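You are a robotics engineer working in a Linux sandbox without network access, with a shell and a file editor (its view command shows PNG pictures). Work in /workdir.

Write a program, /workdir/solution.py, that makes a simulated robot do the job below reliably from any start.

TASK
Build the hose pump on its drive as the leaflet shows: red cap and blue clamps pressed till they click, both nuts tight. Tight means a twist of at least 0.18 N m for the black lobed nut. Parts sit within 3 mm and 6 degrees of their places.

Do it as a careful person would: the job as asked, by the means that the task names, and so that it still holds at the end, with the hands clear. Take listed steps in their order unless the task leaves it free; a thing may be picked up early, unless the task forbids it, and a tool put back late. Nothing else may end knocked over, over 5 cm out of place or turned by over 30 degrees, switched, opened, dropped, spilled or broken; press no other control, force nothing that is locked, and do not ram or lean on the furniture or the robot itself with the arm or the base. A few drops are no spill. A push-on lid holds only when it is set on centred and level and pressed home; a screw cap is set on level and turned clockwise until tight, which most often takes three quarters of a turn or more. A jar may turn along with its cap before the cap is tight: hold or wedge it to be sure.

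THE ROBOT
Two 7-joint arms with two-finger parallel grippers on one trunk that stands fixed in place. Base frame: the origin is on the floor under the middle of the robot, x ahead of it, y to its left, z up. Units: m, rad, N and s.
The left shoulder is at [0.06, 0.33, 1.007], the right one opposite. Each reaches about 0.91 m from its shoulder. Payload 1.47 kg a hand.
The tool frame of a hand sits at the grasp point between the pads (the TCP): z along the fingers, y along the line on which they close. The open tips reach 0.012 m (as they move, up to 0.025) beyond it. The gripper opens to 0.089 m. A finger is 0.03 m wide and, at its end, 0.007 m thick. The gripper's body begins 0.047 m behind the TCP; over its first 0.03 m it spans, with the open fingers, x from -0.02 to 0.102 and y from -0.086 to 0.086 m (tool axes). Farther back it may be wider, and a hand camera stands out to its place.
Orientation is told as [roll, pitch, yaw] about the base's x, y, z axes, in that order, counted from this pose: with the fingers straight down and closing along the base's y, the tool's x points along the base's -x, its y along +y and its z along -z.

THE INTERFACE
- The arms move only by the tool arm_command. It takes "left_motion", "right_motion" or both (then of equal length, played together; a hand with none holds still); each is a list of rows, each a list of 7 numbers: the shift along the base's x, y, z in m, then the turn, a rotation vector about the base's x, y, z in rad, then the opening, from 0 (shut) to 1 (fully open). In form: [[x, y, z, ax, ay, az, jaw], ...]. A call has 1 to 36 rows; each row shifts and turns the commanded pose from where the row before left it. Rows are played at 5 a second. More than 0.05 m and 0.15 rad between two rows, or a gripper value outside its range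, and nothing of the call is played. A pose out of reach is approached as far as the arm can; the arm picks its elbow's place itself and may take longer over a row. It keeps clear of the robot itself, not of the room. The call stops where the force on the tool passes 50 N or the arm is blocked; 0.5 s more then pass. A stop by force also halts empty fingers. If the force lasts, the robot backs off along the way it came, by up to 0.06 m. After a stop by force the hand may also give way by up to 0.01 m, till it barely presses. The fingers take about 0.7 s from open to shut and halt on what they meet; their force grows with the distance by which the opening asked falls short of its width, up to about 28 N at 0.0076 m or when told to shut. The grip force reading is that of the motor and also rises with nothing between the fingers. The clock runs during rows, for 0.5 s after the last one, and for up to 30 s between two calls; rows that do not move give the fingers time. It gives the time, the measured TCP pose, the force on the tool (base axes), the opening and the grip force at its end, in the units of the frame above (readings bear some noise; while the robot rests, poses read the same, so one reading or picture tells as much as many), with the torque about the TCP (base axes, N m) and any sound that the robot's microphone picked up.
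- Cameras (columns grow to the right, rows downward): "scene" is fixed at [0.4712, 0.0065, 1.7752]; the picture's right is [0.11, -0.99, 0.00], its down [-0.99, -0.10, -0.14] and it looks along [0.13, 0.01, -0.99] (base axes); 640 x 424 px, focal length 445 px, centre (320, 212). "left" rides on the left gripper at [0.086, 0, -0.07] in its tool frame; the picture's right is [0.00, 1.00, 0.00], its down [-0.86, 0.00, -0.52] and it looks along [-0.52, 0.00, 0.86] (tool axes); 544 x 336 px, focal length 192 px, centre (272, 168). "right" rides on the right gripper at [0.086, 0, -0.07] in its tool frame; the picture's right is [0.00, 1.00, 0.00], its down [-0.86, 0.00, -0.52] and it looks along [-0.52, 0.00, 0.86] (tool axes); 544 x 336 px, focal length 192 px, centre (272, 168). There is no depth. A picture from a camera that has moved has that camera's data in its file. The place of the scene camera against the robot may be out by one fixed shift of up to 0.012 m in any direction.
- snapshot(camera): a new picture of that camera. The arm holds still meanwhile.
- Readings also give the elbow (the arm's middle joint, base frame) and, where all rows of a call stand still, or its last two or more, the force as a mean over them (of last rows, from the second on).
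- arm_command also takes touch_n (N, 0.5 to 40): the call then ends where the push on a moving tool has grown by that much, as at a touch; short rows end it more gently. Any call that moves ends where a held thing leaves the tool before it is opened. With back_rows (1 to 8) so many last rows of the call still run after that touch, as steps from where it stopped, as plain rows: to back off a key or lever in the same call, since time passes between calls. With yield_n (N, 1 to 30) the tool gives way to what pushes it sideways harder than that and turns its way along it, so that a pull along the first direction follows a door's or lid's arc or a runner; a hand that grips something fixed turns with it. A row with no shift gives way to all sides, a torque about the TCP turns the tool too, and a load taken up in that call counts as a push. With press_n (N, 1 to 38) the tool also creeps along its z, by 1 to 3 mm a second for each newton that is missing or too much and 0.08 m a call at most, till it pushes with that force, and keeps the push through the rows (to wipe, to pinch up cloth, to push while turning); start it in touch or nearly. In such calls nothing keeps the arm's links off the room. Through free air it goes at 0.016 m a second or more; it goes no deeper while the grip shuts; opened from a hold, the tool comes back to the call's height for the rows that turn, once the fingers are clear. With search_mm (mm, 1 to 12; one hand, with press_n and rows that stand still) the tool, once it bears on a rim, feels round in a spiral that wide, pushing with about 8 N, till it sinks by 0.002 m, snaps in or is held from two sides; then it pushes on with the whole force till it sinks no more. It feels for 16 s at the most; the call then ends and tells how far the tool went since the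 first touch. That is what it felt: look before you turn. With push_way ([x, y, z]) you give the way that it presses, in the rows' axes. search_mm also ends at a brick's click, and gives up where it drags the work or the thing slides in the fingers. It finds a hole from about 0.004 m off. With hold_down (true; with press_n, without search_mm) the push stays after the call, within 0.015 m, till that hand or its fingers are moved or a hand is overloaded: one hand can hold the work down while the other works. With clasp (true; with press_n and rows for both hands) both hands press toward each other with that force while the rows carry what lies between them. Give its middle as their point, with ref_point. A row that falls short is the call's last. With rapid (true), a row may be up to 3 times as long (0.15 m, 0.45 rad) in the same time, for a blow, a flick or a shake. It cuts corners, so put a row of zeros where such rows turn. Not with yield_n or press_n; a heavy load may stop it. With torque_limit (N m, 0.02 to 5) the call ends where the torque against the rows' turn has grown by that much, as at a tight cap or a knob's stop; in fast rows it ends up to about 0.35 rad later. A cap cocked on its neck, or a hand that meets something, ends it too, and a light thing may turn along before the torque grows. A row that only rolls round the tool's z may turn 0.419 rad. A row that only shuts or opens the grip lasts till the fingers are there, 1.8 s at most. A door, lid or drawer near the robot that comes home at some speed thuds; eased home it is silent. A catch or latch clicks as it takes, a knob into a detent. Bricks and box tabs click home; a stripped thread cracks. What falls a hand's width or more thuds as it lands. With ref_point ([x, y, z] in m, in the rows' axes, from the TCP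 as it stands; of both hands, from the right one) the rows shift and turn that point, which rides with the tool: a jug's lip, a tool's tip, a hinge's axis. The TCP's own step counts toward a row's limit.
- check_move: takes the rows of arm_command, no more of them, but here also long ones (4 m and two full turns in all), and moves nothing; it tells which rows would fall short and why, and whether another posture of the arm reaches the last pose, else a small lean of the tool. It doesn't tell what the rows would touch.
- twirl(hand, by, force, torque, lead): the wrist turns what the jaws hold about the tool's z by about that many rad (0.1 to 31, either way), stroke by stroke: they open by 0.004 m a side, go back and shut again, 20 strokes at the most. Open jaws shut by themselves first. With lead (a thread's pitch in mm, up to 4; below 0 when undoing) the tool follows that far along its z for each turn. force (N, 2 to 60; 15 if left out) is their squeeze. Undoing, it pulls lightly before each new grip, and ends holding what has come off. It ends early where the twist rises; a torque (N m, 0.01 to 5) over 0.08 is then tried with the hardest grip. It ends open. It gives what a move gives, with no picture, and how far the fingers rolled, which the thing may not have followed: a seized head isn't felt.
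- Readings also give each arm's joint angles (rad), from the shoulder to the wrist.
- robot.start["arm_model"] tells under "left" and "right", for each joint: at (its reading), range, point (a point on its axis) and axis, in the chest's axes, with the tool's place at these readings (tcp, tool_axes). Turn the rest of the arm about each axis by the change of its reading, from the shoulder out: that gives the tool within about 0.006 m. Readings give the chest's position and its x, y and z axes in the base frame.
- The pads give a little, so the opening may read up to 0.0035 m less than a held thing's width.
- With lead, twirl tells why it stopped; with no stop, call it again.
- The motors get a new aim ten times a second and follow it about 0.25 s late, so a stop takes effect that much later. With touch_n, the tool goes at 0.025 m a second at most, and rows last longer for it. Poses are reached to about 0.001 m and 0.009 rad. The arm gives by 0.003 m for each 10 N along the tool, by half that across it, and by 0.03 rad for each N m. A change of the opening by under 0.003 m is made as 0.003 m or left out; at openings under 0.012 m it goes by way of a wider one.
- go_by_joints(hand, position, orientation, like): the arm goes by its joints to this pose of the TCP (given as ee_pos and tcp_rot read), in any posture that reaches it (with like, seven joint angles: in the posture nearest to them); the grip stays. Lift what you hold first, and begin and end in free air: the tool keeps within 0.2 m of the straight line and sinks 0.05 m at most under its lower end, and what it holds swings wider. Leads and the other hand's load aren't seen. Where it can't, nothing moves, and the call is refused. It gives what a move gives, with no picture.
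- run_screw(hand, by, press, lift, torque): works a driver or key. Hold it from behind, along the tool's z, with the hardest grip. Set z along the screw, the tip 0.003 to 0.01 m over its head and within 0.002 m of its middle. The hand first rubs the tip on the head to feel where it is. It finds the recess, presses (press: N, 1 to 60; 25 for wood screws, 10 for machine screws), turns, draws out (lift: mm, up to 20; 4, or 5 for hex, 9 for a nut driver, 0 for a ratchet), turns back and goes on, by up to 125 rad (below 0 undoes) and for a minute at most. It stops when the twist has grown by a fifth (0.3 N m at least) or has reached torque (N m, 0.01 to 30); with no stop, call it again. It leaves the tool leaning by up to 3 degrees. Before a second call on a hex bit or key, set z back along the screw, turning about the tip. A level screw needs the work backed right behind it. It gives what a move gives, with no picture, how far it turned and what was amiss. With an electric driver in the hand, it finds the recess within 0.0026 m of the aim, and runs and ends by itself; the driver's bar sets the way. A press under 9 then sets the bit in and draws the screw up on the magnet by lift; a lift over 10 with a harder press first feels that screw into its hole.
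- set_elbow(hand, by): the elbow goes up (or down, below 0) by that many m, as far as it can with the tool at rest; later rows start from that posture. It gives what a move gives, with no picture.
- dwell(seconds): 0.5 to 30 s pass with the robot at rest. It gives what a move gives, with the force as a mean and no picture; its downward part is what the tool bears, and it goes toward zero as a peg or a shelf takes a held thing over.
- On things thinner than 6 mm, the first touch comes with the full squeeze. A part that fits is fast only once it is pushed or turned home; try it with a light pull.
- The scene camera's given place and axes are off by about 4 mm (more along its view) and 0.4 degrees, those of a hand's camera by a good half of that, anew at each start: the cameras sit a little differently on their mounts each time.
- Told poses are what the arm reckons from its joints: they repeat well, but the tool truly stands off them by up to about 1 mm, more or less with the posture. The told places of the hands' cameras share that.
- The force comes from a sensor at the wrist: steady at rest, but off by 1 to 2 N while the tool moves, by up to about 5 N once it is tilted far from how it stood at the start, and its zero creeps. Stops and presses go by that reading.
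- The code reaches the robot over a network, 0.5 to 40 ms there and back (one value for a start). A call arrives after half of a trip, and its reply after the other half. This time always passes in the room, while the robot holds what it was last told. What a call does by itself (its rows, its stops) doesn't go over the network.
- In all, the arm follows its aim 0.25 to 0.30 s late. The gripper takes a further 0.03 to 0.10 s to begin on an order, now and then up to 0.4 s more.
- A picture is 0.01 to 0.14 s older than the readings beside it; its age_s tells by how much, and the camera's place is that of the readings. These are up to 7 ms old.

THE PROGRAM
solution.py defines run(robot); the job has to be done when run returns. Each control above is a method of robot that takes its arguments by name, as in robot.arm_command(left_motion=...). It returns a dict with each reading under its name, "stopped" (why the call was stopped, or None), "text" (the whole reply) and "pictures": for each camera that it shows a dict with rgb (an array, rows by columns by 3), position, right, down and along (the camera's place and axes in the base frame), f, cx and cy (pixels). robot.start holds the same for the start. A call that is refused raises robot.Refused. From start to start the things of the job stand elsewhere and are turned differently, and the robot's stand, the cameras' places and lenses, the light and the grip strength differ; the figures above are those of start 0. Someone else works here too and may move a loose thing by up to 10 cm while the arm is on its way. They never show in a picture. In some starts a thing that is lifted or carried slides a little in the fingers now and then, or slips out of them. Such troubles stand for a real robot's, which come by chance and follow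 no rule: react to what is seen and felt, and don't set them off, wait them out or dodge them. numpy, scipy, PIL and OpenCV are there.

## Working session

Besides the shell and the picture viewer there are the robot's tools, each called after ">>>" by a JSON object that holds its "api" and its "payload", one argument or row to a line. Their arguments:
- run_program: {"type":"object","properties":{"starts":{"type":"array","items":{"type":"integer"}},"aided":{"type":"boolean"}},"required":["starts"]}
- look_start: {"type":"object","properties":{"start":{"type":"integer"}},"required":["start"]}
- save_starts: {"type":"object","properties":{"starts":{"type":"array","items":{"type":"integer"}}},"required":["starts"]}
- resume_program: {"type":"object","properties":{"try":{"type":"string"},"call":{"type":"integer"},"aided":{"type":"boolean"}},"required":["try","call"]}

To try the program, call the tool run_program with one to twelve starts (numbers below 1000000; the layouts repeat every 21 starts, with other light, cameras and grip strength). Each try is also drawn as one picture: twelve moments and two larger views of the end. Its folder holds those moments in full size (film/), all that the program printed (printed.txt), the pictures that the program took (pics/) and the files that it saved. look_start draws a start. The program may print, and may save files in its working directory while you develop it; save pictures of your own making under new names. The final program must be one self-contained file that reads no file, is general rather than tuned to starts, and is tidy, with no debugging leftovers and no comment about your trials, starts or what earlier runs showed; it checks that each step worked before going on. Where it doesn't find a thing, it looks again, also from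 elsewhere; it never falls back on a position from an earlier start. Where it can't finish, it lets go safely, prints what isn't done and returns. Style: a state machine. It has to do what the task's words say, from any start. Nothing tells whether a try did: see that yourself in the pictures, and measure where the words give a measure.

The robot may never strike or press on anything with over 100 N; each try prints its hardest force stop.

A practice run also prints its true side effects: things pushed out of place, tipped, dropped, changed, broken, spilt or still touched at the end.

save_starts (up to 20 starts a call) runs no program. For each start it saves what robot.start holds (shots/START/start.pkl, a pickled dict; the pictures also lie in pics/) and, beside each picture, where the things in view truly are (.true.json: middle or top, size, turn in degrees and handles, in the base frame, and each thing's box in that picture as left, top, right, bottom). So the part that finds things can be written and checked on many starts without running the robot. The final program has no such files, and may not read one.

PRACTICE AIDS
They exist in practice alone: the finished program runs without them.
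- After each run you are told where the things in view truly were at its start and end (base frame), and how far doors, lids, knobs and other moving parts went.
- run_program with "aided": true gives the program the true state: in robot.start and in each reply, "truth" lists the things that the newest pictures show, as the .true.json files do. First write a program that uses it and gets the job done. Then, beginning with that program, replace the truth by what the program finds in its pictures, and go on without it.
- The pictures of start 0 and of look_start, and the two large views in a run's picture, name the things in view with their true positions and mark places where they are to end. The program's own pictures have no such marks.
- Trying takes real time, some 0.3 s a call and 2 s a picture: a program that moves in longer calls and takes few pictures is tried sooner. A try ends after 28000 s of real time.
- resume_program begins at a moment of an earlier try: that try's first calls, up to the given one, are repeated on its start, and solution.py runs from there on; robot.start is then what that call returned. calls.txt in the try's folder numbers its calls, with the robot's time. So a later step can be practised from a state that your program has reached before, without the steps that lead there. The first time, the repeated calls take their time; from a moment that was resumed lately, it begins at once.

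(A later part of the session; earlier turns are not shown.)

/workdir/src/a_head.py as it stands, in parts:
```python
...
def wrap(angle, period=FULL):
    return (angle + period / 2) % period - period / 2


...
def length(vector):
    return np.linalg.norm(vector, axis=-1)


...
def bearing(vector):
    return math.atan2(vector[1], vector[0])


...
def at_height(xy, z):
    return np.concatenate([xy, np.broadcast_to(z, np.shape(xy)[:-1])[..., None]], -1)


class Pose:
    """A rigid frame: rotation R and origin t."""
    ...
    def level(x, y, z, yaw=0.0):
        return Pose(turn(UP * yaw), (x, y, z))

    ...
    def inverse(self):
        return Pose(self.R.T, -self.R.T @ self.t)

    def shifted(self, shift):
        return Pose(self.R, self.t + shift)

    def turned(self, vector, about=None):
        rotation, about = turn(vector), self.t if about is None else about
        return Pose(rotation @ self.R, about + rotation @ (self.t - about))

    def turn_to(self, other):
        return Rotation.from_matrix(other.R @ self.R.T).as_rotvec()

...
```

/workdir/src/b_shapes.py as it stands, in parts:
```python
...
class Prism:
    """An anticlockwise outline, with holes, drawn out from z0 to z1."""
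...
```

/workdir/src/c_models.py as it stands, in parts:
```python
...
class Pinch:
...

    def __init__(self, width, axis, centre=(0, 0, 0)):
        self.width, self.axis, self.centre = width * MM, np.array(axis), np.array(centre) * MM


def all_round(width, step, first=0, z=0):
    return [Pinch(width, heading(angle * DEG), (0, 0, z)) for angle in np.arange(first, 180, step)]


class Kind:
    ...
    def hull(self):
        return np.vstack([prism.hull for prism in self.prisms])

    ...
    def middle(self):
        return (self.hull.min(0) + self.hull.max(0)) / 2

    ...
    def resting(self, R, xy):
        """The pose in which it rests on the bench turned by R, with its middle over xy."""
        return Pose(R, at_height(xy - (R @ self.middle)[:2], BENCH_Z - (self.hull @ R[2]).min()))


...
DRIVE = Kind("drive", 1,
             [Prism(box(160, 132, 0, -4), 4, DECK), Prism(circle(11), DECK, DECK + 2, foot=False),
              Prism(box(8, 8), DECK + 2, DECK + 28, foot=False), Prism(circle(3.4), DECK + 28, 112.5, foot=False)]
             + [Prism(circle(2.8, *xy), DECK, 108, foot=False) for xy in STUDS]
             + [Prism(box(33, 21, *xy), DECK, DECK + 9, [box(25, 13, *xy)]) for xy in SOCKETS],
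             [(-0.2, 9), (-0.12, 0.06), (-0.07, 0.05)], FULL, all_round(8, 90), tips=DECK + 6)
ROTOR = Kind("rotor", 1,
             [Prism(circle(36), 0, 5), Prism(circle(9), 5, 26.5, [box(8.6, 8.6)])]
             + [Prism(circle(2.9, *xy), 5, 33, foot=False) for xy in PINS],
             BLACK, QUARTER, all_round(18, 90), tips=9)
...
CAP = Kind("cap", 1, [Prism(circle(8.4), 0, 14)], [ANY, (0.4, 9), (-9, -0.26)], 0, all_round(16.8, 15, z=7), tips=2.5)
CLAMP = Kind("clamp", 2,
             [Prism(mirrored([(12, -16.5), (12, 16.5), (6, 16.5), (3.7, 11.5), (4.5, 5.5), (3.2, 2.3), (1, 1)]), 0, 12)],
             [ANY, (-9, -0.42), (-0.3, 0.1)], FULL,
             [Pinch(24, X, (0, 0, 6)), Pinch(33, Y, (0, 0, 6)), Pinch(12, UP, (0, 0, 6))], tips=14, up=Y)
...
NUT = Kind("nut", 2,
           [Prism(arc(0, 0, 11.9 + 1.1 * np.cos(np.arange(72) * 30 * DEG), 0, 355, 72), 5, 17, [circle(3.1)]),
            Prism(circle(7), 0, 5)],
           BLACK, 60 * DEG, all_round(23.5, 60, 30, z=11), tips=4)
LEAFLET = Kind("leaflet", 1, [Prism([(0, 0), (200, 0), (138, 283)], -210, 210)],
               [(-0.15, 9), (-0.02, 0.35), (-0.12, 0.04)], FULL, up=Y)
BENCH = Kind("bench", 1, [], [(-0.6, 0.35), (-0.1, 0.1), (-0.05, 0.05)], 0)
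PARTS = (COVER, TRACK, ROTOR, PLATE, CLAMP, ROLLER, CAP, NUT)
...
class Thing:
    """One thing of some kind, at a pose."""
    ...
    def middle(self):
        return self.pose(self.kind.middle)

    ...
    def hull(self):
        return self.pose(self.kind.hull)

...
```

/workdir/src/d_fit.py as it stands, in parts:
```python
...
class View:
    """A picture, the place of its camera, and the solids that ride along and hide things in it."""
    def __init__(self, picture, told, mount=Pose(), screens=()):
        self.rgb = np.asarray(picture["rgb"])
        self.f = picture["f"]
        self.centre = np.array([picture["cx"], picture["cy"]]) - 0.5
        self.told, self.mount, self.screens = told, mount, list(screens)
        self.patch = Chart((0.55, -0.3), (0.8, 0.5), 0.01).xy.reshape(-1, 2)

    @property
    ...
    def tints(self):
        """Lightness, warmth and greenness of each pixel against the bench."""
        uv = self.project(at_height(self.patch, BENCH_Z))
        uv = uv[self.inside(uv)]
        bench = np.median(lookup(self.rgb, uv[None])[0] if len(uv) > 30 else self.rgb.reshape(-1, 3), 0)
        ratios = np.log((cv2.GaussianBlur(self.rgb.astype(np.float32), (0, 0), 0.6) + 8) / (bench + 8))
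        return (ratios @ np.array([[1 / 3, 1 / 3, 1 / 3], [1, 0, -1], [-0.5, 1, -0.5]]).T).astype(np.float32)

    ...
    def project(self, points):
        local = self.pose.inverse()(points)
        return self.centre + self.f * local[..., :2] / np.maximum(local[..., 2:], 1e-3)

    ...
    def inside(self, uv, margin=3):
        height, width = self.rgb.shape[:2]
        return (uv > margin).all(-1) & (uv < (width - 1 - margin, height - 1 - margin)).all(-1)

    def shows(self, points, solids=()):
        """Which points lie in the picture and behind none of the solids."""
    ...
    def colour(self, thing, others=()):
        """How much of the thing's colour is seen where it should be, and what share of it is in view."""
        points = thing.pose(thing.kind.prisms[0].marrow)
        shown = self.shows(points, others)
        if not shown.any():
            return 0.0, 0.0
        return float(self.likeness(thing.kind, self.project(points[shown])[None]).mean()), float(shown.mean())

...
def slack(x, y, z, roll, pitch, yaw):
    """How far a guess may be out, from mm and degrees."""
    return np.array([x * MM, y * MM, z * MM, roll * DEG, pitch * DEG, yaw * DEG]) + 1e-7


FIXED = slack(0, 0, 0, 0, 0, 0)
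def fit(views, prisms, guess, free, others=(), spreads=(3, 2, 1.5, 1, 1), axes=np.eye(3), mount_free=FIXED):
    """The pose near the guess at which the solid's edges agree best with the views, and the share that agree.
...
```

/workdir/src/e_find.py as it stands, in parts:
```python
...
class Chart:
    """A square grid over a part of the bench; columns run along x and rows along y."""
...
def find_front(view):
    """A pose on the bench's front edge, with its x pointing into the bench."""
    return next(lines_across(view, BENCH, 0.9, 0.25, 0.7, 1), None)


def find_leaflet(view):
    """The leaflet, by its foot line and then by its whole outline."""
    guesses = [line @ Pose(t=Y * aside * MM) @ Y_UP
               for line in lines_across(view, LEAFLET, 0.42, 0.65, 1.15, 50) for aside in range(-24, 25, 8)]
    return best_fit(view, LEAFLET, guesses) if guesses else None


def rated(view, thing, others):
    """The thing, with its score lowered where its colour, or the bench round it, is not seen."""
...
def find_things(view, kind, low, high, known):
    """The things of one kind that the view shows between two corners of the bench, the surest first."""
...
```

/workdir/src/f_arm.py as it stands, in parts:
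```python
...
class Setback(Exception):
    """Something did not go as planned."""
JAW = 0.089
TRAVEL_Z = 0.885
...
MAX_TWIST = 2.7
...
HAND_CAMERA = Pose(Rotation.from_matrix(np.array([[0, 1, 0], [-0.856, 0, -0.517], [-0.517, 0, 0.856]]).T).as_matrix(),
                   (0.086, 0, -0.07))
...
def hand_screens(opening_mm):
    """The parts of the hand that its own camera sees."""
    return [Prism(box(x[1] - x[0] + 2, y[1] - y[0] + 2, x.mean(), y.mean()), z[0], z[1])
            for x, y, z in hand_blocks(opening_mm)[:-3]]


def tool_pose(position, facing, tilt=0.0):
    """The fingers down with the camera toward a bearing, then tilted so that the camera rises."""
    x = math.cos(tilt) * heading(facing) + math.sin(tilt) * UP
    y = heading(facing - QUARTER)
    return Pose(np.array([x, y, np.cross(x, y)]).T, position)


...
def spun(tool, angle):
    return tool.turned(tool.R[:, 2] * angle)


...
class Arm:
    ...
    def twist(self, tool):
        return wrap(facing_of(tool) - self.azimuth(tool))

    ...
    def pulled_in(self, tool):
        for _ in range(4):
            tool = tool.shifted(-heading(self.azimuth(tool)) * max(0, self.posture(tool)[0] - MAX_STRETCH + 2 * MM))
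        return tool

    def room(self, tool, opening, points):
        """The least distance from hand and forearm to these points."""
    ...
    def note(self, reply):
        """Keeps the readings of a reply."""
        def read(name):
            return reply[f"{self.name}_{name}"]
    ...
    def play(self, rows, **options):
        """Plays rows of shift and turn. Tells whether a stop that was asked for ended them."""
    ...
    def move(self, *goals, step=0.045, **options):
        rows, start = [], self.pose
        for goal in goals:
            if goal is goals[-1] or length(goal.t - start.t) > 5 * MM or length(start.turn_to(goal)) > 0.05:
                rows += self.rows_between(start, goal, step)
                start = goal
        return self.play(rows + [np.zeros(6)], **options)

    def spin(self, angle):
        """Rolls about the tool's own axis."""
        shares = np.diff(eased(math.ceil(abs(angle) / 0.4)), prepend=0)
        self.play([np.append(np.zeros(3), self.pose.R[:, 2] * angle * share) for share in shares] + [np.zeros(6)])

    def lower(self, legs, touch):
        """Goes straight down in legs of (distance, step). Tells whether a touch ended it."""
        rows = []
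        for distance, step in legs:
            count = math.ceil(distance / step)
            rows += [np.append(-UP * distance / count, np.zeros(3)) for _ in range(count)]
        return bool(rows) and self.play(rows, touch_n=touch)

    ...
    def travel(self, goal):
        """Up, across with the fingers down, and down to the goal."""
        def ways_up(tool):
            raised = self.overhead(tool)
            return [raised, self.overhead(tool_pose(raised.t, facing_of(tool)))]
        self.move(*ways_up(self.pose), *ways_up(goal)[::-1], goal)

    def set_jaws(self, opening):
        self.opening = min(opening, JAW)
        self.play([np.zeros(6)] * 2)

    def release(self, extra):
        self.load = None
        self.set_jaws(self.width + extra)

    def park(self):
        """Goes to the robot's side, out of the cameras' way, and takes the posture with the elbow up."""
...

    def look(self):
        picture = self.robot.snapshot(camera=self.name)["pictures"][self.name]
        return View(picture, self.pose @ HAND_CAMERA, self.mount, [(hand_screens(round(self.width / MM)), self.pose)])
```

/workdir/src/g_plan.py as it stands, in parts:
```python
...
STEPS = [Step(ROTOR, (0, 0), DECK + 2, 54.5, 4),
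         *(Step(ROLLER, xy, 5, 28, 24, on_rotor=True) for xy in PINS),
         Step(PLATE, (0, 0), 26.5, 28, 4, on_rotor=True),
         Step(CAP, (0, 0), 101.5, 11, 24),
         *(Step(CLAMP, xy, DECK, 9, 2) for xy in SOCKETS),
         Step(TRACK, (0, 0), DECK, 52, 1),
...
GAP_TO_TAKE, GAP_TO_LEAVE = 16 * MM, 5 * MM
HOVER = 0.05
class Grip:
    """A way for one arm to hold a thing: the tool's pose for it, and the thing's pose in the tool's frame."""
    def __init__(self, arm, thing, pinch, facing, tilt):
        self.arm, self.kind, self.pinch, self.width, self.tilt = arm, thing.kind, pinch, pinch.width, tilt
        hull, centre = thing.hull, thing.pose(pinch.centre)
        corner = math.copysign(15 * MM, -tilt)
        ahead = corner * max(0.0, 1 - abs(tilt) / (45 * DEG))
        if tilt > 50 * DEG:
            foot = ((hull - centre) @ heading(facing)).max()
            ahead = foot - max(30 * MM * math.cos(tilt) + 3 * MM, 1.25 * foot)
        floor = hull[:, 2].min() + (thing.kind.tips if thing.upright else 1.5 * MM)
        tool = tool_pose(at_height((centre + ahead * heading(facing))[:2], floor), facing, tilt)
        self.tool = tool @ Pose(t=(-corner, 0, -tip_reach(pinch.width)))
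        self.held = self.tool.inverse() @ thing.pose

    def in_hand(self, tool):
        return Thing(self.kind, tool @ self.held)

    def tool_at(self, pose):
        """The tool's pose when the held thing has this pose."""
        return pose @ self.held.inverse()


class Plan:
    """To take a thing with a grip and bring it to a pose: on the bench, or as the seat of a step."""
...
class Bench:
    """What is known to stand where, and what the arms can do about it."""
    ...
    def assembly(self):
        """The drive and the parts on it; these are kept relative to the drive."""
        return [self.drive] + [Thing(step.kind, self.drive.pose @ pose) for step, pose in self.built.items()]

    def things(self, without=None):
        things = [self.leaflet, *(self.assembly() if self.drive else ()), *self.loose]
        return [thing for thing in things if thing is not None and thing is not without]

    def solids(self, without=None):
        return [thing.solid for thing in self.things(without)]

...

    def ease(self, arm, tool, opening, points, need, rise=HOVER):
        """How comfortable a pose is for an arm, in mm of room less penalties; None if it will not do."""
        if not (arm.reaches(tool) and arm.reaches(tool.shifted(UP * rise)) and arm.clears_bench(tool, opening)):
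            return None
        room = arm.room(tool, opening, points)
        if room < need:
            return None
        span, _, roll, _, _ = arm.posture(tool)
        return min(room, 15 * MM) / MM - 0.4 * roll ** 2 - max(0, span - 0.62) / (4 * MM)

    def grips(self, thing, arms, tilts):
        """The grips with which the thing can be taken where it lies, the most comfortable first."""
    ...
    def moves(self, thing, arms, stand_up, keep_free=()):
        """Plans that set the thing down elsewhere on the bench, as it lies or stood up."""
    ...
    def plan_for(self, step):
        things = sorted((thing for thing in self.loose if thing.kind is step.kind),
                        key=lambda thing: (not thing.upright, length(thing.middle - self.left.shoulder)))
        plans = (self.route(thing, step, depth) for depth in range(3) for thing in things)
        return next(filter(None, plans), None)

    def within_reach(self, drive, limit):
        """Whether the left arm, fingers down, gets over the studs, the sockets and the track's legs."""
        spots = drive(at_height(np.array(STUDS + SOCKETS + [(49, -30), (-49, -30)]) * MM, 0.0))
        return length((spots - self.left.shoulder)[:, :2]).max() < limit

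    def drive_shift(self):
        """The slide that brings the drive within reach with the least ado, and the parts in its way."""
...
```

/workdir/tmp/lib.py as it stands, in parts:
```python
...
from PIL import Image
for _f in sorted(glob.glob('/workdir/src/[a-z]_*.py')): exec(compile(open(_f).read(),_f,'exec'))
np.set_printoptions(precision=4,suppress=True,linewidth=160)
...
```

```bash
cd /workdir
python - <<'E'
s=open('/workdir/src/d_fit.py').read()
s=s.replace('''        self.rgb = np.asarray(picture["rgb"])
''','''        self.picture, self.rgb = picture, np.asarray(picture["rgb"])
''').replace('''        self.patch = Chart((0.55, -0.3), (0.8, 0.5), 0.01).xy.reshape(-1, 2)
''','').replace('''        uv = self.project(at_height(self.patch, BENCH_Z))
        uv = uv[self.inside(uv)]
''','''        patch = at_height(Chart((0.55, -0.4), (0.8, 0.6), 0.01).xy.reshape(-1, 2), BENCH_Z)
        uv = self.project(patch[self.shows(patch)])
''')
open('/workdir/src/d_fit.py','w').write(s)
s=open('/workdir/src/f_arm.py').read()
a=s.index('    def look(self)')
s=s[:a]+'''    def look(self):
        picture = self.robot.snapshot(camera=self.name)["pictures"][self.name]
        screens = [(hand_screens(round(self.width / MM)), self.pose)]
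        if self.load:
            screens.append(self.load.in_hand(self.pose).solid)
        return View(picture, self.pose @ HAND_CAMERA, self.mount, screens)

    def own_view(self, view):
        """The same picture in the tool's frame, to see what the fingers hold."""
        return View(view.picture, HAND_CAMERA, self.mount, [(view.screens[0][0], Pose())])


'''
open('/workdir/src/f_arm.py','w').write(s)
s=open('/workdir/src/c_models.py').read()
s=s.replace('''    def __init__(self, width, axis, centre=(0, 0, 0)):
        self.width, self.axis, self.centre = width * MM, np.array(axis), np.array(centre) * MM
''','''    def __init__(self, width, axis, centre, flat=True):
        self.width, self.axis, self.centre, self.flat = width * MM, np.array(axis), np.array(centre) * MM, flat
''').replace("(0, 0, z)) for angle","(0, 0, z), flat=False) for angle")
open('/workdir/src/c_models.py','w').write(s)
s=open('/workdir/src/g_plan.py').read()
s=s.replace('''        self.arm, self.kind, self.pinch, self.width, self.tilt = arm, thing.kind, pinch, pinch.width, tilt
''','''        self.arm, self.kind, self.pinch, self.width = arm, thing.kind, pinch, pinch.width
        self.facing, self.tilt = facing, tilt
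''')
s=s.replace('''    def in_hand(self, tool):''','''    def renewed(self, thing):
        """The same grip on the thing as it is now known to lie."""
        across = bearing(thing.pose.R @ self.pinch.axis)
        return Grip(self.arm, thing, self.pinch, self.facing + wrap(across + QUARTER - self.facing, HALF), self.tilt)

    def shut_on(self, thing, tool):
        """Notes where the thing lies in the hand once the fingers have pushed it to their middle."""
        held = tool.inverse() @ thing.pose
        centre, across = held(self.pinch.centre), held.R @ self.pinch.axis
        if self.pinch.flat:
            held = held.turned(np.cross(across, Y) * np.sign(across[1]), centre)
        self.held = held.shifted(-Y * centre[1])

    def in_hand(self, tool):''')
s=s.replace('''    def ease(self, arm,''','''    def missing(self, kind):
        return kind.count - sum(thing.kind is kind for thing in self.things())

    def observe(self, view, low, high, doubted=()):
        """Brings up to date what lies loose between two corners of the bench."""
        for thing in [thing for thing in self.loose if (low < thing.middle[:2]).all() and (thing.middle[:2] < high).all()]:
            others = self.solids(without=thing)
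            if view.colour(thing, others)[1] > 0.8:
                seen = Thing(thing.kind, *fit([view], *thing.solid, slack(6, 6, 0, 0, 0, 10), others, (5, 3, 2, 1.5, 1, 1)))
                if rated(view, seen, others).score > SEEN:
                    thing.pose = seen.pose
                else:
                    self.loose.remove(thing)
        for kind in PARTS:
            if self.missing(kind):
                found = [thing for thing in find_things(view, kind, low, high, self.things())
                         if all(length(thing.middle - spot) > 0.02 for spot in doubted)]
                self.loose += found[:self.missing(kind)]

    def ease(self, arm,''')
open('/workdir/src/g_plan.py','w').write(s)
E
cat > src/h_job.py <<'E'
# ---------------------------------------------------------------- the job, as a state machine

MOUNT_FREE = slack(3, 3, 3, 0.4, 0.4, 0.4)


class Job:
    """Each state is a method that returns the next state."""

    def __init__(self, robot):
        self.robot = robot
        self.left, self.right = Arm(robot, "left"), Arm(robot, "right")
        self.bench = Bench(self.left, self.right)
        self.scene_mount, self.drive_placed = Pose(), False
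        self.plan, self.doubted, self.setbacks = None, [], 0

    def run(self, state=None):
        state = state or self.survey
        while state:
            state = state()

    @property
    def step(self):
        return next((step for step in STEPS if step not in self.bench.built), None)

    def take_turn(self, arm):
        (self.right if arm is self.left else self.left).park()
        return arm

    # finding things

    def survey(self):
        bench = self.bench
        self.left.park()
        self.right.park()
        picture = self.robot.snapshot(camera="scene")["pictures"]["scene"]
        axes = np.array([picture["right"], picture["down"], picture["along"]]).T
        view = View(picture, Pose(Rotation.from_matrix(axes).as_matrix(), picture["position"]), self.scene_mount)
        self.scene = view
        if bench.leaflet is None:
            bench.front, bench.leaflet = find_front(view), find_leaflet(view)
            bench.drive = find_things(view, DRIVE, WORK_LOW, WORK_HIGH, [bench.leaflet])[0]
        bench.observe(view, WORK_LOW, WORK_HIGH, self.doubted)
        return self.choose

    def look_round(self, arm, hover, opening, quarters):
        """Pictures from a pose, with the hand rolled by quarter turns and last unrolled."""
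        points = self.bench.points()
        for rise in np.arange(0, 0.1, 0.02):
            pose = arm.pulled_in(hover.shifted(UP * rise))
            def free(angle):
                return (abs(arm.twist(pose) - angle) < MAX_TWIST
                        and all(arm.room(spun(pose, angle * share), opening, points) > 6 * MM for share in (0.5, 1)))
            angles = sorted((angle for angle in (-QUARTER, QUARTER, -HALF, HALF) if free(angle) and free(angle / 2)),
                            key=lambda angle: (abs(angle), abs(arm.twist(pose) - angle)))[:quarters]
            if angles:
                break
        angles = sorted(angles, key=abs)[::-1] + [0.0]
        arm.opening = opening
        arm.travel(spun(pose, angles[0]) if pose.lean > 3.1 else pose)
        if pose.lean <= 3.1:
            arm.spin(angles[0])
        views = [arm.look()]
        for before, angle in zip(angles, angles[1:]):
            arm.spin(angle - before)
            views.append(arm.look())
        return views

    def refine(self, arm, views, thing, lean=0.0):
        """Fits a thing to several views. The first time, that also shows how the camera sits on this hand."""
        others = self.bench.solids(without=thing)
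        free = slack(4, 4, 2, lean, lean, 4)
        mount_free = FIXED if arm.calibrated or len(views) < 3 else MOUNT_FREE
        spreads = (2, 1.5, 1, 1, 1) if arm.calibrated else (6, 4, 3, 2, 1.5, 1, 1, 1)
        thing.pose, thing.score = fit(views, *thing.solid, free, others, spreads, mount_free=mount_free)
        if mount_free is not FIXED and thing.score > SEEN:
            arm.mount, arm.calibrated = views[0].mount, True
        return thing.score > 0.3

    def locate_drive(self, views):
        """Measures the drive, and the rotor on it, from the left hand."""
        bench, drive = self.bench, self.bench.drive
        others = bench.solids(without=drive)
        pose, support = fit(views[-1:], *drive.solid, slack(10, 10, 1, 0, 0, 4), others, (10, 6, 4, 3, 2, 1.5, 1))
        if support < 0.4:
            near = drive.middle[:2]
            found = find_things(views[-1], DRIVE, near - 0.25, near + 0.25, [bench.leaflet])
            if not found:
                raise Setback("the drive is not where it was")
            pose = found[0].pose
        drive.pose = Pose.level(*pose.t[:2], BENCH_Z, pose.yaw)
        self.refine(self.left, views, drive, lean=0.2)
        if self.step and self.step.on_rotor:
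            rotor = drive.pose @ bench.built[STEPS[0]]
            others = [thing.solid for thing in bench.assembly() if thing.kind is not ROTOR]
            rotor, _ = fit(views, ROTOR.prisms, rotor, slack(0.5, 0.5, 0.3, 0, 0, 4), others)
            bench.built[STEPS[0]] = drive.pose.inverse() @ rotor

    def measure_drive(self):
        arm, drive = self.take_turn(self.left), self.bench.drive
        over = at_height(drive.pose.t[:2], TRAVEL_Z + 0.03)
        hover = arm.pulled_in(tool_pose(over, bearing(over - arm.shoulder)))
        views = self.look_round(arm, hover, JAW, 1 if arm.calibrated else 3)
        self.locate_drive(views)
        fit([self.scene], *drive.solid, FIXED, self.bench.solids(without=drive), (6, 4, 3, 2, 1.5, 1),
            mount_free=slack(8, 8, 3, 0.1, 0.1, 0.3)) if not self.drive_placed and self.scene.mount is self.scene_mount else None
        return self.place_drive

    # deciding

    def choose(self):
        if not self.left.calibrated:
            return self.measure_drive
        if not self.drive_placed:
            return self.place_drive
        if self.step is None:
            return self.finish
        self.plan = self.bench.plan_for(self.step)
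        if self.plan is None:
            raise Setback(f"no way to fetch the {self.step.kind.name}")
        return self.approach

    def place_drive(self):
        bench = self.bench
        if bench.within_reach(bench.drive.pose, 0.69):
            self.drive_placed = True
            return self.choose
        shift, in_way = bench.drive_shift()
        if in_way:
            lane = [bench.drive.hull + shift * share for share in (0.33, 0.67, 1)]
            self.plan = next(bench.moves(in_way[0], [self.left, self.right], False, lane))
        else:
            self.plan = Plan(bench.drive, bench.grips(bench.drive, [self.left], [0, 10, 20, 30, 38, 45])[0],
                             bench.drive.pose.shifted(shift))
        return self.approach

    # taking and leaving

    def approach(self):
        plan, bench = self.plan, self.bench
        thing, grip, arm = plan.thing, plan.grip, self.take_turn(plan.grip.arm)
        expected = thing.pose
        views = self.look_round(arm, grip.tool.shifted(UP * HOVER), grip.width + GAP_TO_TAKE, 1 if arm.calibrated else 2)
        if thing is bench.drive:
            self.locate_drive(views)
        else:
            near = thing.middle[:2]
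            bench.observe(views[-1], near - 0.14, near + 0.14)
            if thing not in bench.loose:
                if bench.missing(thing.kind):
                    self.doubted.append(thing.middle)
                    return self.survey
                return self.choose
            self.refine(arm, views, thing)
        plan.grip = grip = grip.renewed(thing)
        if bench.ease(arm, grip.tool, grip.width + GAP_TO_TAKE, bench.points(without=thing), 2 * MM, 0) is None:
            return self.choose
        return self.grasp

    def grasp(self):
        thing, grip, arm = self.plan.thing, self.plan.grip, self.plan.grip.arm
        depth = np.ptp(thing.hull[:, 2]) - thing.kind.tips * thing.upright + 5 * MM
        arm.move(arm.pulled_in(grip.tool.shifted(UP * HOVER)), grip.tool.shifted(UP * depth), step=0.02)
        if arm.lower([(arm.pose.t[2] - grip.tool.t[2], 4 * MM)], touch=6):
            raise Setback(f"the fingers met something at the {thing.kind.name}")
        arm.set_jaws(0)
        if abs(arm.width + 1.5 * MM - grip.width) > 3.5 * MM:
            raise Setback(f"the fingers missed the {thing.kind.name}")
        grip.shut_on(thing, arm.pose)
        arm.load = grip
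        if thing is self.bench.drive:
            return self.drag
        self.bench.loose.remove(thing)
        self.first_hold = arm.own_view(arm.look())
        arm.move(arm.pose.shifted(UP * 0.03), step=0.015)
        return self.set_down if self.plan.seat is None else self.align

    def drag(self):
        arm, drive = self.left, self.bench.drive
        arm.move(arm.pose.shifted(at_height((self.plan.goal.t - drive.pose.t)[:2], 0.0)), step=5 * MM)
        drive.pose = drive.pose.shifted(at_height((arm.load.in_hand(arm.pose).pose.t - drive.pose.t)[:2], 0.0))
        arm.release(GAP_TO_TAKE)
        arm.move(arm.pose.shifted(UP * 0.06), step=0.02)
        return self.measure_drive

    def set_down(self):
        thing, grip, arm, goal = self.plan.thing, self.plan.grip, self.plan.grip.arm, self.plan.goal
        arm.travel(grip.tool_at(goal).shifted(UP * 0.03))
        self.check_hold([arm.look()])
        arm.move(grip.tool_at(goal).shifted(UP * 8 * MM), step=0.01)
        arm.lower([(12 * MM, 1 * MM)], touch=3)
        held = grip.in_hand(arm.pose)
        thing.pose = thing.kind.resting(goal.R, held.middle[:2])
        self.bench.loose.append(thing)
        arm.release(GAP_TO_TAKE)
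        arm.move(arm.pose.shifted(UP * HOVER), step=0.02)
        return self.choose

    # building

    def check_hold(self, views):
        grip = self.plan.grip
        views = [grip.arm.own_view(view) for view in views]
        if grip.kind.radius > 0.03:
            grip.held, _ = fit(views, grip.kind.prisms, grip.held, slack(1, 0.3, 1, 0.5, 1, 2))

    def align(self):
        bench, arm, grip, step = self.bench, self.left, self.plan.grip, self.step
        seat = bench.seat(step, self.plan.seat)
        top = max(thing.hull[:, 2].max() for thing in bench.assembly())
        rise = top + 8 * MM - Thing(step.kind, seat).hull[:, 2].min()
        views = self.look_round(arm, grip.tool_at(seat).shifted(UP * rise), 0, 1)
        self.locate_drive(views)
        self.check_hold(views)
        for _ in range(2):
            over = grip.tool_at(bench.seat(step, self.plan.seat)).shifted(UP * (step.entry + 5 * MM))
            arm.move(Pose(over.R, at_height(over.t[:2], arm.pose.t[2])), over, step=0.015)
            views.append(arm.look())
            self.locate_drive(views)
            self.check_hold(views[-1:])
        self.views = views
        arm.move(grip.tool_at(bench.seat(step, self.plan.seat)).shifted(UP * (step.entry + 4 * MM)))
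        return self.insert

    def height(self):
        """How far the held part is over its seat."""
        return self.left.pose.t[2] - self.plan.grip.tool_at(self.bench.seat(self.step, self.plan.seat)).t[2]

    def insert(self):
        arm, step = self.left, self.step
        arm.lower([(self.height() - step.entry + 4 * MM, 1 * MM), (step.entry - 7 * MM, 3 * MM), (6 * MM, 1 * MM)], touch=5)
        if self.height() > 2.5 * MM and step.kind is not NUT:
            arm.play([np.zeros(6)] * 5, press_n=12, search_mm=3)
        if self.height() > 2.5 * MM and step.kind is not NUT:
            arm.lower([(self.height() + 2 * MM, 2 * MM)], touch=8)
        return {CAP: self.press, CLAMP: self.press, NUT: self.tighten}.get(step.kind, self.let_go)

    def press(self):
        arm = self.left
        tool = arm.pose
        top = self.plan.grip.in_hand(tool).hull[:, 2].max()
        arm.release(GAP_TO_LEAVE)
        arm.move(Pose(tool.R, at_height(tool.t[:2], top + 0.03)), step=0.01)
        arm.set_jaws(0)
        arm.lower([(0.012, 1.5 * MM)], touch=3)
        arm.play([np.zeros(6)] * 15, press_n=36)
        return self.let_go

    def tighten(self):
        arm = self.left
        for _ in range(4):
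            arm.note(self.robot.twirl(hand="left", by=31, force=15, torque=0.3, lead=1.0))
            break
        arm.load = None
        arm.opening = arm.width
        return self.let_go

    def let_go(self):
        bench, arm, step = self.bench, self.left, self.step
        if arm.load:
            arm.release(GAP_TO_LEAVE)
        bench.built[step] = bench.drive.pose.inverse() @ bench.seat(step, self.plan.seat)
        arm.move(arm.pose.shifted(UP * (0.06 if step.kind is ROTOR else 0.045)), step=0.015)
        arm.look()
        return self.choose

    def finish(self):
        self.left.park()
        self.right.park()


def run(robot):
    Job(robot).run()
E
cat > tmp/dev_tail.py <<'E'

# ================================================================ development tail
import pickle, io, base64, sys, time, traceback, zlib
np.set_printoptions(precision=2, suppress=True, linewidth=200)
G = globals()
KINDS = {k.name: k for k in (DRIVE, LEAFLET, BENCH) + PARTS}
class Rob:
    def __init__(s, robot, n=0):
        s.r, s.n, s.start, s.Refused, s.t, s.truth, s.job = robot, n, robot.start, robot.Refused, 0, robot.start.get('truth'), None
    def __getattr__(s, name):
        f = getattr(s.r, name)
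        def call(**kw):
            s.n += 1
            r = f(**kw)
            s.t = r.get('time', s.t)
            if r.get('truth'): s.truth = r['truth']
            opts = {k: v for k, v in kw.items() if not k.endswith('_motion')}
            hand = 'right' if 'right_motion' in kw or kw.get('hand') == 'right' else 'left'
            if name == 'snapshot':
                for c, p in r['pictures'].items(): p['call'] = s.n
            extra = [l for l in r['text'].split('\n') if l and not any(l.startswith(k) for k in ('left_', 'right_', 'time', 'chest'))]
            if name != 'snapshot' and (VERBOSE or opts or r['stopped']):
                rows = kw.get(hand + '_motion')
                print(f"   [{s.n}] {s.t:.0f}s {hand[0]} {name if rows is None else len(rows)} {opts if name!='go_by_joints' else ''} p={np.array(r[hand+'_ee_pos'])*1000} F={np.array(r[hand+'_contact_force'])} w={r[hand+'_width']*1000:.1f}", ' | '.join(extra)[:420])
            return r
        return call
class Pk(pickle.Pickler):
    def persistent_id(s, o):
        if isinstance(o, Kind): return ('kind', o.name)
        if isinstance(o, Step): return ('step', STEPS.index(o))
        if isinstance(o, Rob): return ('robot',)
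        if isinstance(o, Prism): return ('prism', [l / MM for l in o.loops], o.z0 / MM, o.z1 / MM)
        if isinstance(o, type) and G.get(o.__name__) is o and o.__module__ == Pose.__module__: return ('class', o.__name__)
    def reducer_override(s, o):
        if isinstance(o, View):
            return (dict, ([('is_view', 1), ('call', o.picture.get('call')), ('cam', {k: v for k, v in o.picture.items() if k != 'rgb'}), ('told', o.told), ('mount', o.mount), ('screens', o.screens)],))
        return NotImplemented
class Un(pickle.Unpickler):
    def persistent_load(s, p):
        if p[0] == 'prism': return Prism(p[1][0], p[2], p[3], [h[::-1] for h in p[1][1:]])
        return {'kind': lambda: KINDS[p[1]], 'step': lambda: STEPS[p[1]], 'robot': lambda: s.robot, 'class': lambda: G[p[1]]}[p[0]]()
def dumps(o):
    b = io.BytesIO(); Pk(b).dump(o); return b.getvalue()
def loads(b, robot=None):
    u = Un(io.BytesIO(b)); u.robot = robot; return u.load()
def show(p): return f"({p.t[0]*1000:.1f} {p.t[1]*1000:.1f} {p.t[2]*1000:.1f} y{p.yaw/DEG:.1f})"
def delta(a, b): return f"[{(b.t-a.t)*1000} {a.turn_to(b)/DEG}]"
RECORD = []
_look = Arm.look
def look(self):
    v = _look(self); job = self.robot.job
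    RECORD.append(dumps(dict(view=v, arm=self.name, tool=self.pose, width=self.width, load=self.load and (self.load.kind, self.load.held), state=job.dev_state, step=job.step, things=job.bench.things(), thing=job.plan and job.plan.thing)))
    return v
Arm.look = look
STATES = [n for n in STATE_NAMES]
def wrap_state(name):
    f = getattr(Job, name)
    def g(self, *a):
        rob = self.robot; rob.job = self; self.dev_state = name
        CHECK.append((rob.n, name, dumps(self)))
        p = self.plan
        info = f"{p.thing.kind.name} {show(p.thing.pose)} {p.grip.arm.name} tilt {p.grip.tilt/DEG:.0f} twist {p.grip.arm.twist(p.grip.tool)/DEG:.0f} -> {'seat' if p.seat is not None else show(p.goal)}" if p and name == 'approach' else ''
        if name not in ('choose',): print(f"#{len(CHECK)-1} call {rob.n} t={rob.t:.0f} {name} {info}", flush=True)
        if STOP(self, name): raise SystemExit
        return f(self, *a)
    g.__name__ = name
    setattr(Job, name, g)
CHECK = []
for _n in STATES: wrap_state(_n)
EXTRA
def run(robot):
    rob = Rob(robot, RESUME_CALL); t0 = time.time()
    try:
        if RESUME:
            job = loads(zlib.decompress(base64.b64decode(RESUME)), rob); job.left.note(robot.start) if 'left_ee_pos' in robot.start else None
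            rob.job = job
            job.run(getattr(job, RESUME_STATE))
        else:
            Job(rob).run()
    except SystemExit:
        pass
    except Exception:
        traceback.print_exc(file=sys.stdout)
    print('calls', rob.n, 'sim', rob.t, 'real', round(time.time() - t0))
    pickle.dump(CHECK, open('check.pkl', 'wb')); pickle.dump(RECORD, open('record.pkl', 'wb'))
E
cat > tmp/build.py <<'E'
import sys, glob, pickle, base64, zlib, re, argparse
ap=argparse.ArgumentParser(); ap.add_argument('--final',action='store_true'); ap.add_argument('--resume',nargs=2); ap.add_argument('--stop',default='False'); ap.add_argument('--verbose',action='store_true'); ap.add_argument('--extra'); ap.add_argument('--out',default='/workdir/solution.py')
a=ap.parse_args()
src=''.join(open(f).read() for f in sorted(glob.glob('/workdir/src/[a-z]_*.py')))
if not a.final:
    job=src[src.index('class Job'):]
    names=set(re.findall(r'self\.(\w+)\b(?!\()',job))&set(re.findall(r'    def (\w+)\(self\)',job))-{'step'}
    head=f"\nSTATE_NAMES={sorted(names)}\nVERBOSE={a.verbose}\nSTOP=lambda job,name: {a.stop}\n"
    if a.resume:
        d=glob.glob(f'/workdir/runs/{int(a.resume[0]):03d}_*')[0]; n,name,b=pickle.load(open(d+'/check.pkl','rb'))[int(a.resume[1])]
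        head+=f"RESUME_CALL={n}\nRESUME_STATE={name!r}\nRESUME={base64.b64encode(zlib.compress(b))!r}\n"; print('try',d.split('/')[-1],'call',n,name)
    else: head+="RESUME_CALL=0\nRESUME=None\n"
    src+=head+open('/workdir/tmp/dev_tail.py').read().replace('\nEXTRA\n','\n'+(open(a.extra).read() if a.extra else '')+'\n')
compile(src,'solution.py','exec'); open(a.out,'w').write(src); print(len(src.split('\n')),'lines')
E
cat > tmp/x1.py <<'E'
_ld=Job.locate_drive
def ld(self,views):
    _ld(self,views); b=self.bench; d=b.drive; o=b.solids(without=d)
    singles=[fit([v],*d.solid,slack(4,4,2,.2,.2,4),o,(1.5,1,1,1))[0] for v in views[-3:]]
    print('      drive',show(d.pose),f'{d.score:.2f} lean {d.pose.lean/DEG:.2f} singles',*[(s.t-d.pose.t)*1000 for s in singles], 'rotor '+show(b.built[STEPS[0]]) if STEPS[0] in b.built else '')
Job.locate_drive=ld
_rf=Job.refine
def rf(self,arm,views,thing,lean=0.0):
    c=arm.calibrated; p=thing.pose; r=_rf(self,arm,views,thing,lean)
    if thing.kind is not DRIVE: print('      refine',show(thing.pose),f'{thing.score:.2f}',delta(p,thing.pose))
    if arm.calibrated and not c: print('      mount',delta(Pose(),arm.mount))
    return r
Job.refine=rf
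_ch=Job.check_hold
def ch(self,views):
    g=self.plan.grip; h=g.held
    out=[]
    for v in ([self.first_hold] if isinstance(self.first_hold,View) else [])+[g.arm.own_view(v) for v in views]:
        p,s=fit([v],g.kind.prisms,h,slack(2,1,2,1,3,3)); out.append(delta(h,p)+f'{s:.2f}')
    _ch(self,views)
    print('      hold',*out)
Job.check_hold=ch
_h=Job.height
def hh(self):
    h=_h(self); t=self.plan.grip.tool_at(self.bench.seat(self.step,self.plan.seat)); print('      off seat',delta(t,self.left.pose)); return h
Job.height=hh
E
python tmp/build.py --extra tmp/x1.py --stop "len(job.bench.built)>=3"
```

```text
1427 lines
```

>>> {"api": "run_program", "payload": {
  "starts": [10],
  "aided": true
}}

```text
start 10: the program ran to its end; ended at 128 s after 75 calls; force stops 0; side effects: none; picture: runs/010_start10/film.png
truly, at the start (base frame, m): pump drive middle [0.675, 0.185, 0.796], turned 12.0 degrees; cream pump track middle [0.696, 0.382, 0.758], turned 102.0 degrees; black pump rotor middle [0.569, 0.391, 0.756], turned -156.0 degrees; orange roller middle [0.51, -0.006, 0.75], turned -92.0 degrees; orange roller middle [0.455, 0.332, 0.75], turned 170.0 degrees; orange roller middle [0.439, 0.267, 0.75], turned -17.0 degrees; orange roller middle [0.644, -0.221, 0.75], turned -35.0 degrees; silver rotor plate middle [0.601, 0.624, 0.749], turned -47.0 degrees; clear pump cover middle [0.687, -0.035, 0.754], turned 110.0 degrees; blue tube clamp middle [0.54, 0.228, 0.746], turned 140.0 degrees; black lobed nut middle [0.477, -0.079, 0.748], turned 16.0 degrees; blue tube clamp middle [0.46, 0.093, 0.746], turned 91.0 degrees; black lobed nut middle [0.524, 0.135, 0.748], turned -121.0 degrees; red rotor cap middle [0.547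, -0.073, 0.747], turned -83.0 degrees
truly, at the end (base frame, m): pump drive middle [0.675, 0.185, 0.796], turned 12.0 degrees; cream pump track middle [0.696, 0.382, 0.758], turned 102.0 degrees; black pump rotor middle [0.674, 0.189, 0.816], turned -170.0 degrees; orange roller middle [0.51, -0.006, 0.75], turned -92.0 degrees; orange roller middle [0.65, 0.206, 0.815], turned 136.0 degrees; orange roller middle [0.691, 0.213, 0.815], turned 48.0 degrees; orange roller middle [0.644, -0.221, 0.75], turned -35.0 degrees; silver rotor plate middle [0.601, 0.624, 0.749], turned -47.0 degrees; clear pump cover middle [0.687, -0.035, 0.754], turned 110.0 degrees; blue tube clamp middle [0.54, 0.228, 0.746], turned 140.0 degrees; black lobed nut middle [0.477, -0.079, 0.748], turned 16.0 degrees; blue tube clamp middle [0.46, 0.093, 0.746], turned 91.0 degrees; black lobed nut middle [0.524, 0.135, 0.748], turned -121.0 degrees; red rotor cap middle [0.547, -0.073, 0.747], turned -83.0 degrees; pump leaflet middle [0.935, 0.381, 0.873], turned -76.0 degrees
.48  1.11  1.9 ] [ 0.07  1.35 -0.06]]0.60
      drive (674.8 189.6 739.4 y11.9) 0.56 lean 0.68 singles [ 0.16  0.39 -0.06] [ 0.19  0.08 -0.07] [-0.04  0.09 -0.12] rotor (-0.0 0.9 58.7 y-1.3)
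      hold [[-2.38  1.03  1.71] [ 0.33  0.9  -0.08]]0.54 [[-2.66  1.12  2.08] [0.05 1.32 0.03]]0.60
#14 call 49 t=86 insert 
      off seat [[-0.5   0.44 31.34] [ 0.06 -0.22  0.09]]
   [50] 92s l 21 {'touch_n': 5} p=[690.7 213.8 834.7] F=[0.  0.1 1.3] w=19.6 left joints allow a turn about the tool's z of: [4.538, -2.269] | stopped in row 21 (left hand): the force on the tool changed by as much as was asked; the commanded pose now lies on the row's line, as far along as the tool got
      off seat [[0.1  0.54 1.34] [ 0.06 -0.22 -0.02]]
      off seat [[0.1  0.54 1.34] [ 0.06 -0.22 -0.02]]
#15 call 50 t=92 let_go 
#17 call 53 t=95 approach roller (453.9 331.2 740.0 y4.8) left tilt 0 twist 5 -> seat
      refine (454.6 332.1 739.7 y0.7) 0.72 [[-0.46  0.33 -0.33] [-0.    0.   -1.27]]
#18 call 57 t=103 grasp 
   [59] 107s l 5 {'touch_n': 6} p=[454.9 332.1 769.4] F=[0.  0.  0.5] w=35.7 left joints allow a turn about the tool's z of: [3.142, -3.142]
#19 call 62 t=110 align 
      drive (674.8 190.5 739.8 y12.1) 0.58 lean 0.74 singles [ 0.23 -0.67  0.19] [-0.25  0.32 -0.52] rotor (0.2 -0.4 58.7 y-1.2)
      hold [[-2.09  1.03  2.27] [0.28 1.27 0.04]]0.58 [[-2.74  0.93  2.73] [ 0.44  0.87 -0.33]]0.69 [[-2.54  1.01  2.43] [ 0.39  0.37 -0.22]]0.64
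      drive (674.3 190.6 739.7 y12.2) 0.57 lean 0.73 singles [ 0.73 -0.8   0.34] [ 0.21  0.21 -0.38] [-0.61  0.07 -0.14] rotor (0.1 -0.6 58.8 y-1.6)
      hold [[-2.09  1.03  2.27] [0.28 1.27 0.04]]0.58 [[-2.45  1.04  2.45] [ 0.57  0.82 -0.25]]0.64
      drive (674.1 190.6 739.6 y12.2) 0.60 lean 0.69 singles [ 0.43  0.17 -0.31] [-0.39  0.03 -0.07] [-0.27  0.12 -0.03] rotor (0.0 -0.6 58.7 y-1.8)
      hold [[-2.09  1.03  2.27] [0.28 1.27 0.04]]0.58 [[-2.42  1.02  2.45] [ 0.56  1.05 -0.25]]0.65
#20 call 71 t=120 insert 
      off seat [[ 1.07  0.51 31.67] [ 0.54 -0.22  0.06]]
   [72] 125s l 21 {'touch_n': 5} p=[650.3 206.4 835.5] F=[-0.3  0.1  0.8] w=19.6 left joints allow a turn about the tool's z of: [3.142, -4.014] | stopped in row 21 (left hand): the force on the tool changed by as much as was asked; the commanded pose now lies on the row's line, as far along as the tool got
      off seat [[0.77 0.41 1.47] [ 0.49 -0.19 -0.06]]
      off seat [[0.77 0.41 1.47] [ 0.49 -0.19 -0.06]]
#21 call 72 t=125 let_go 
calls 75 sim 128.3 real 119
```

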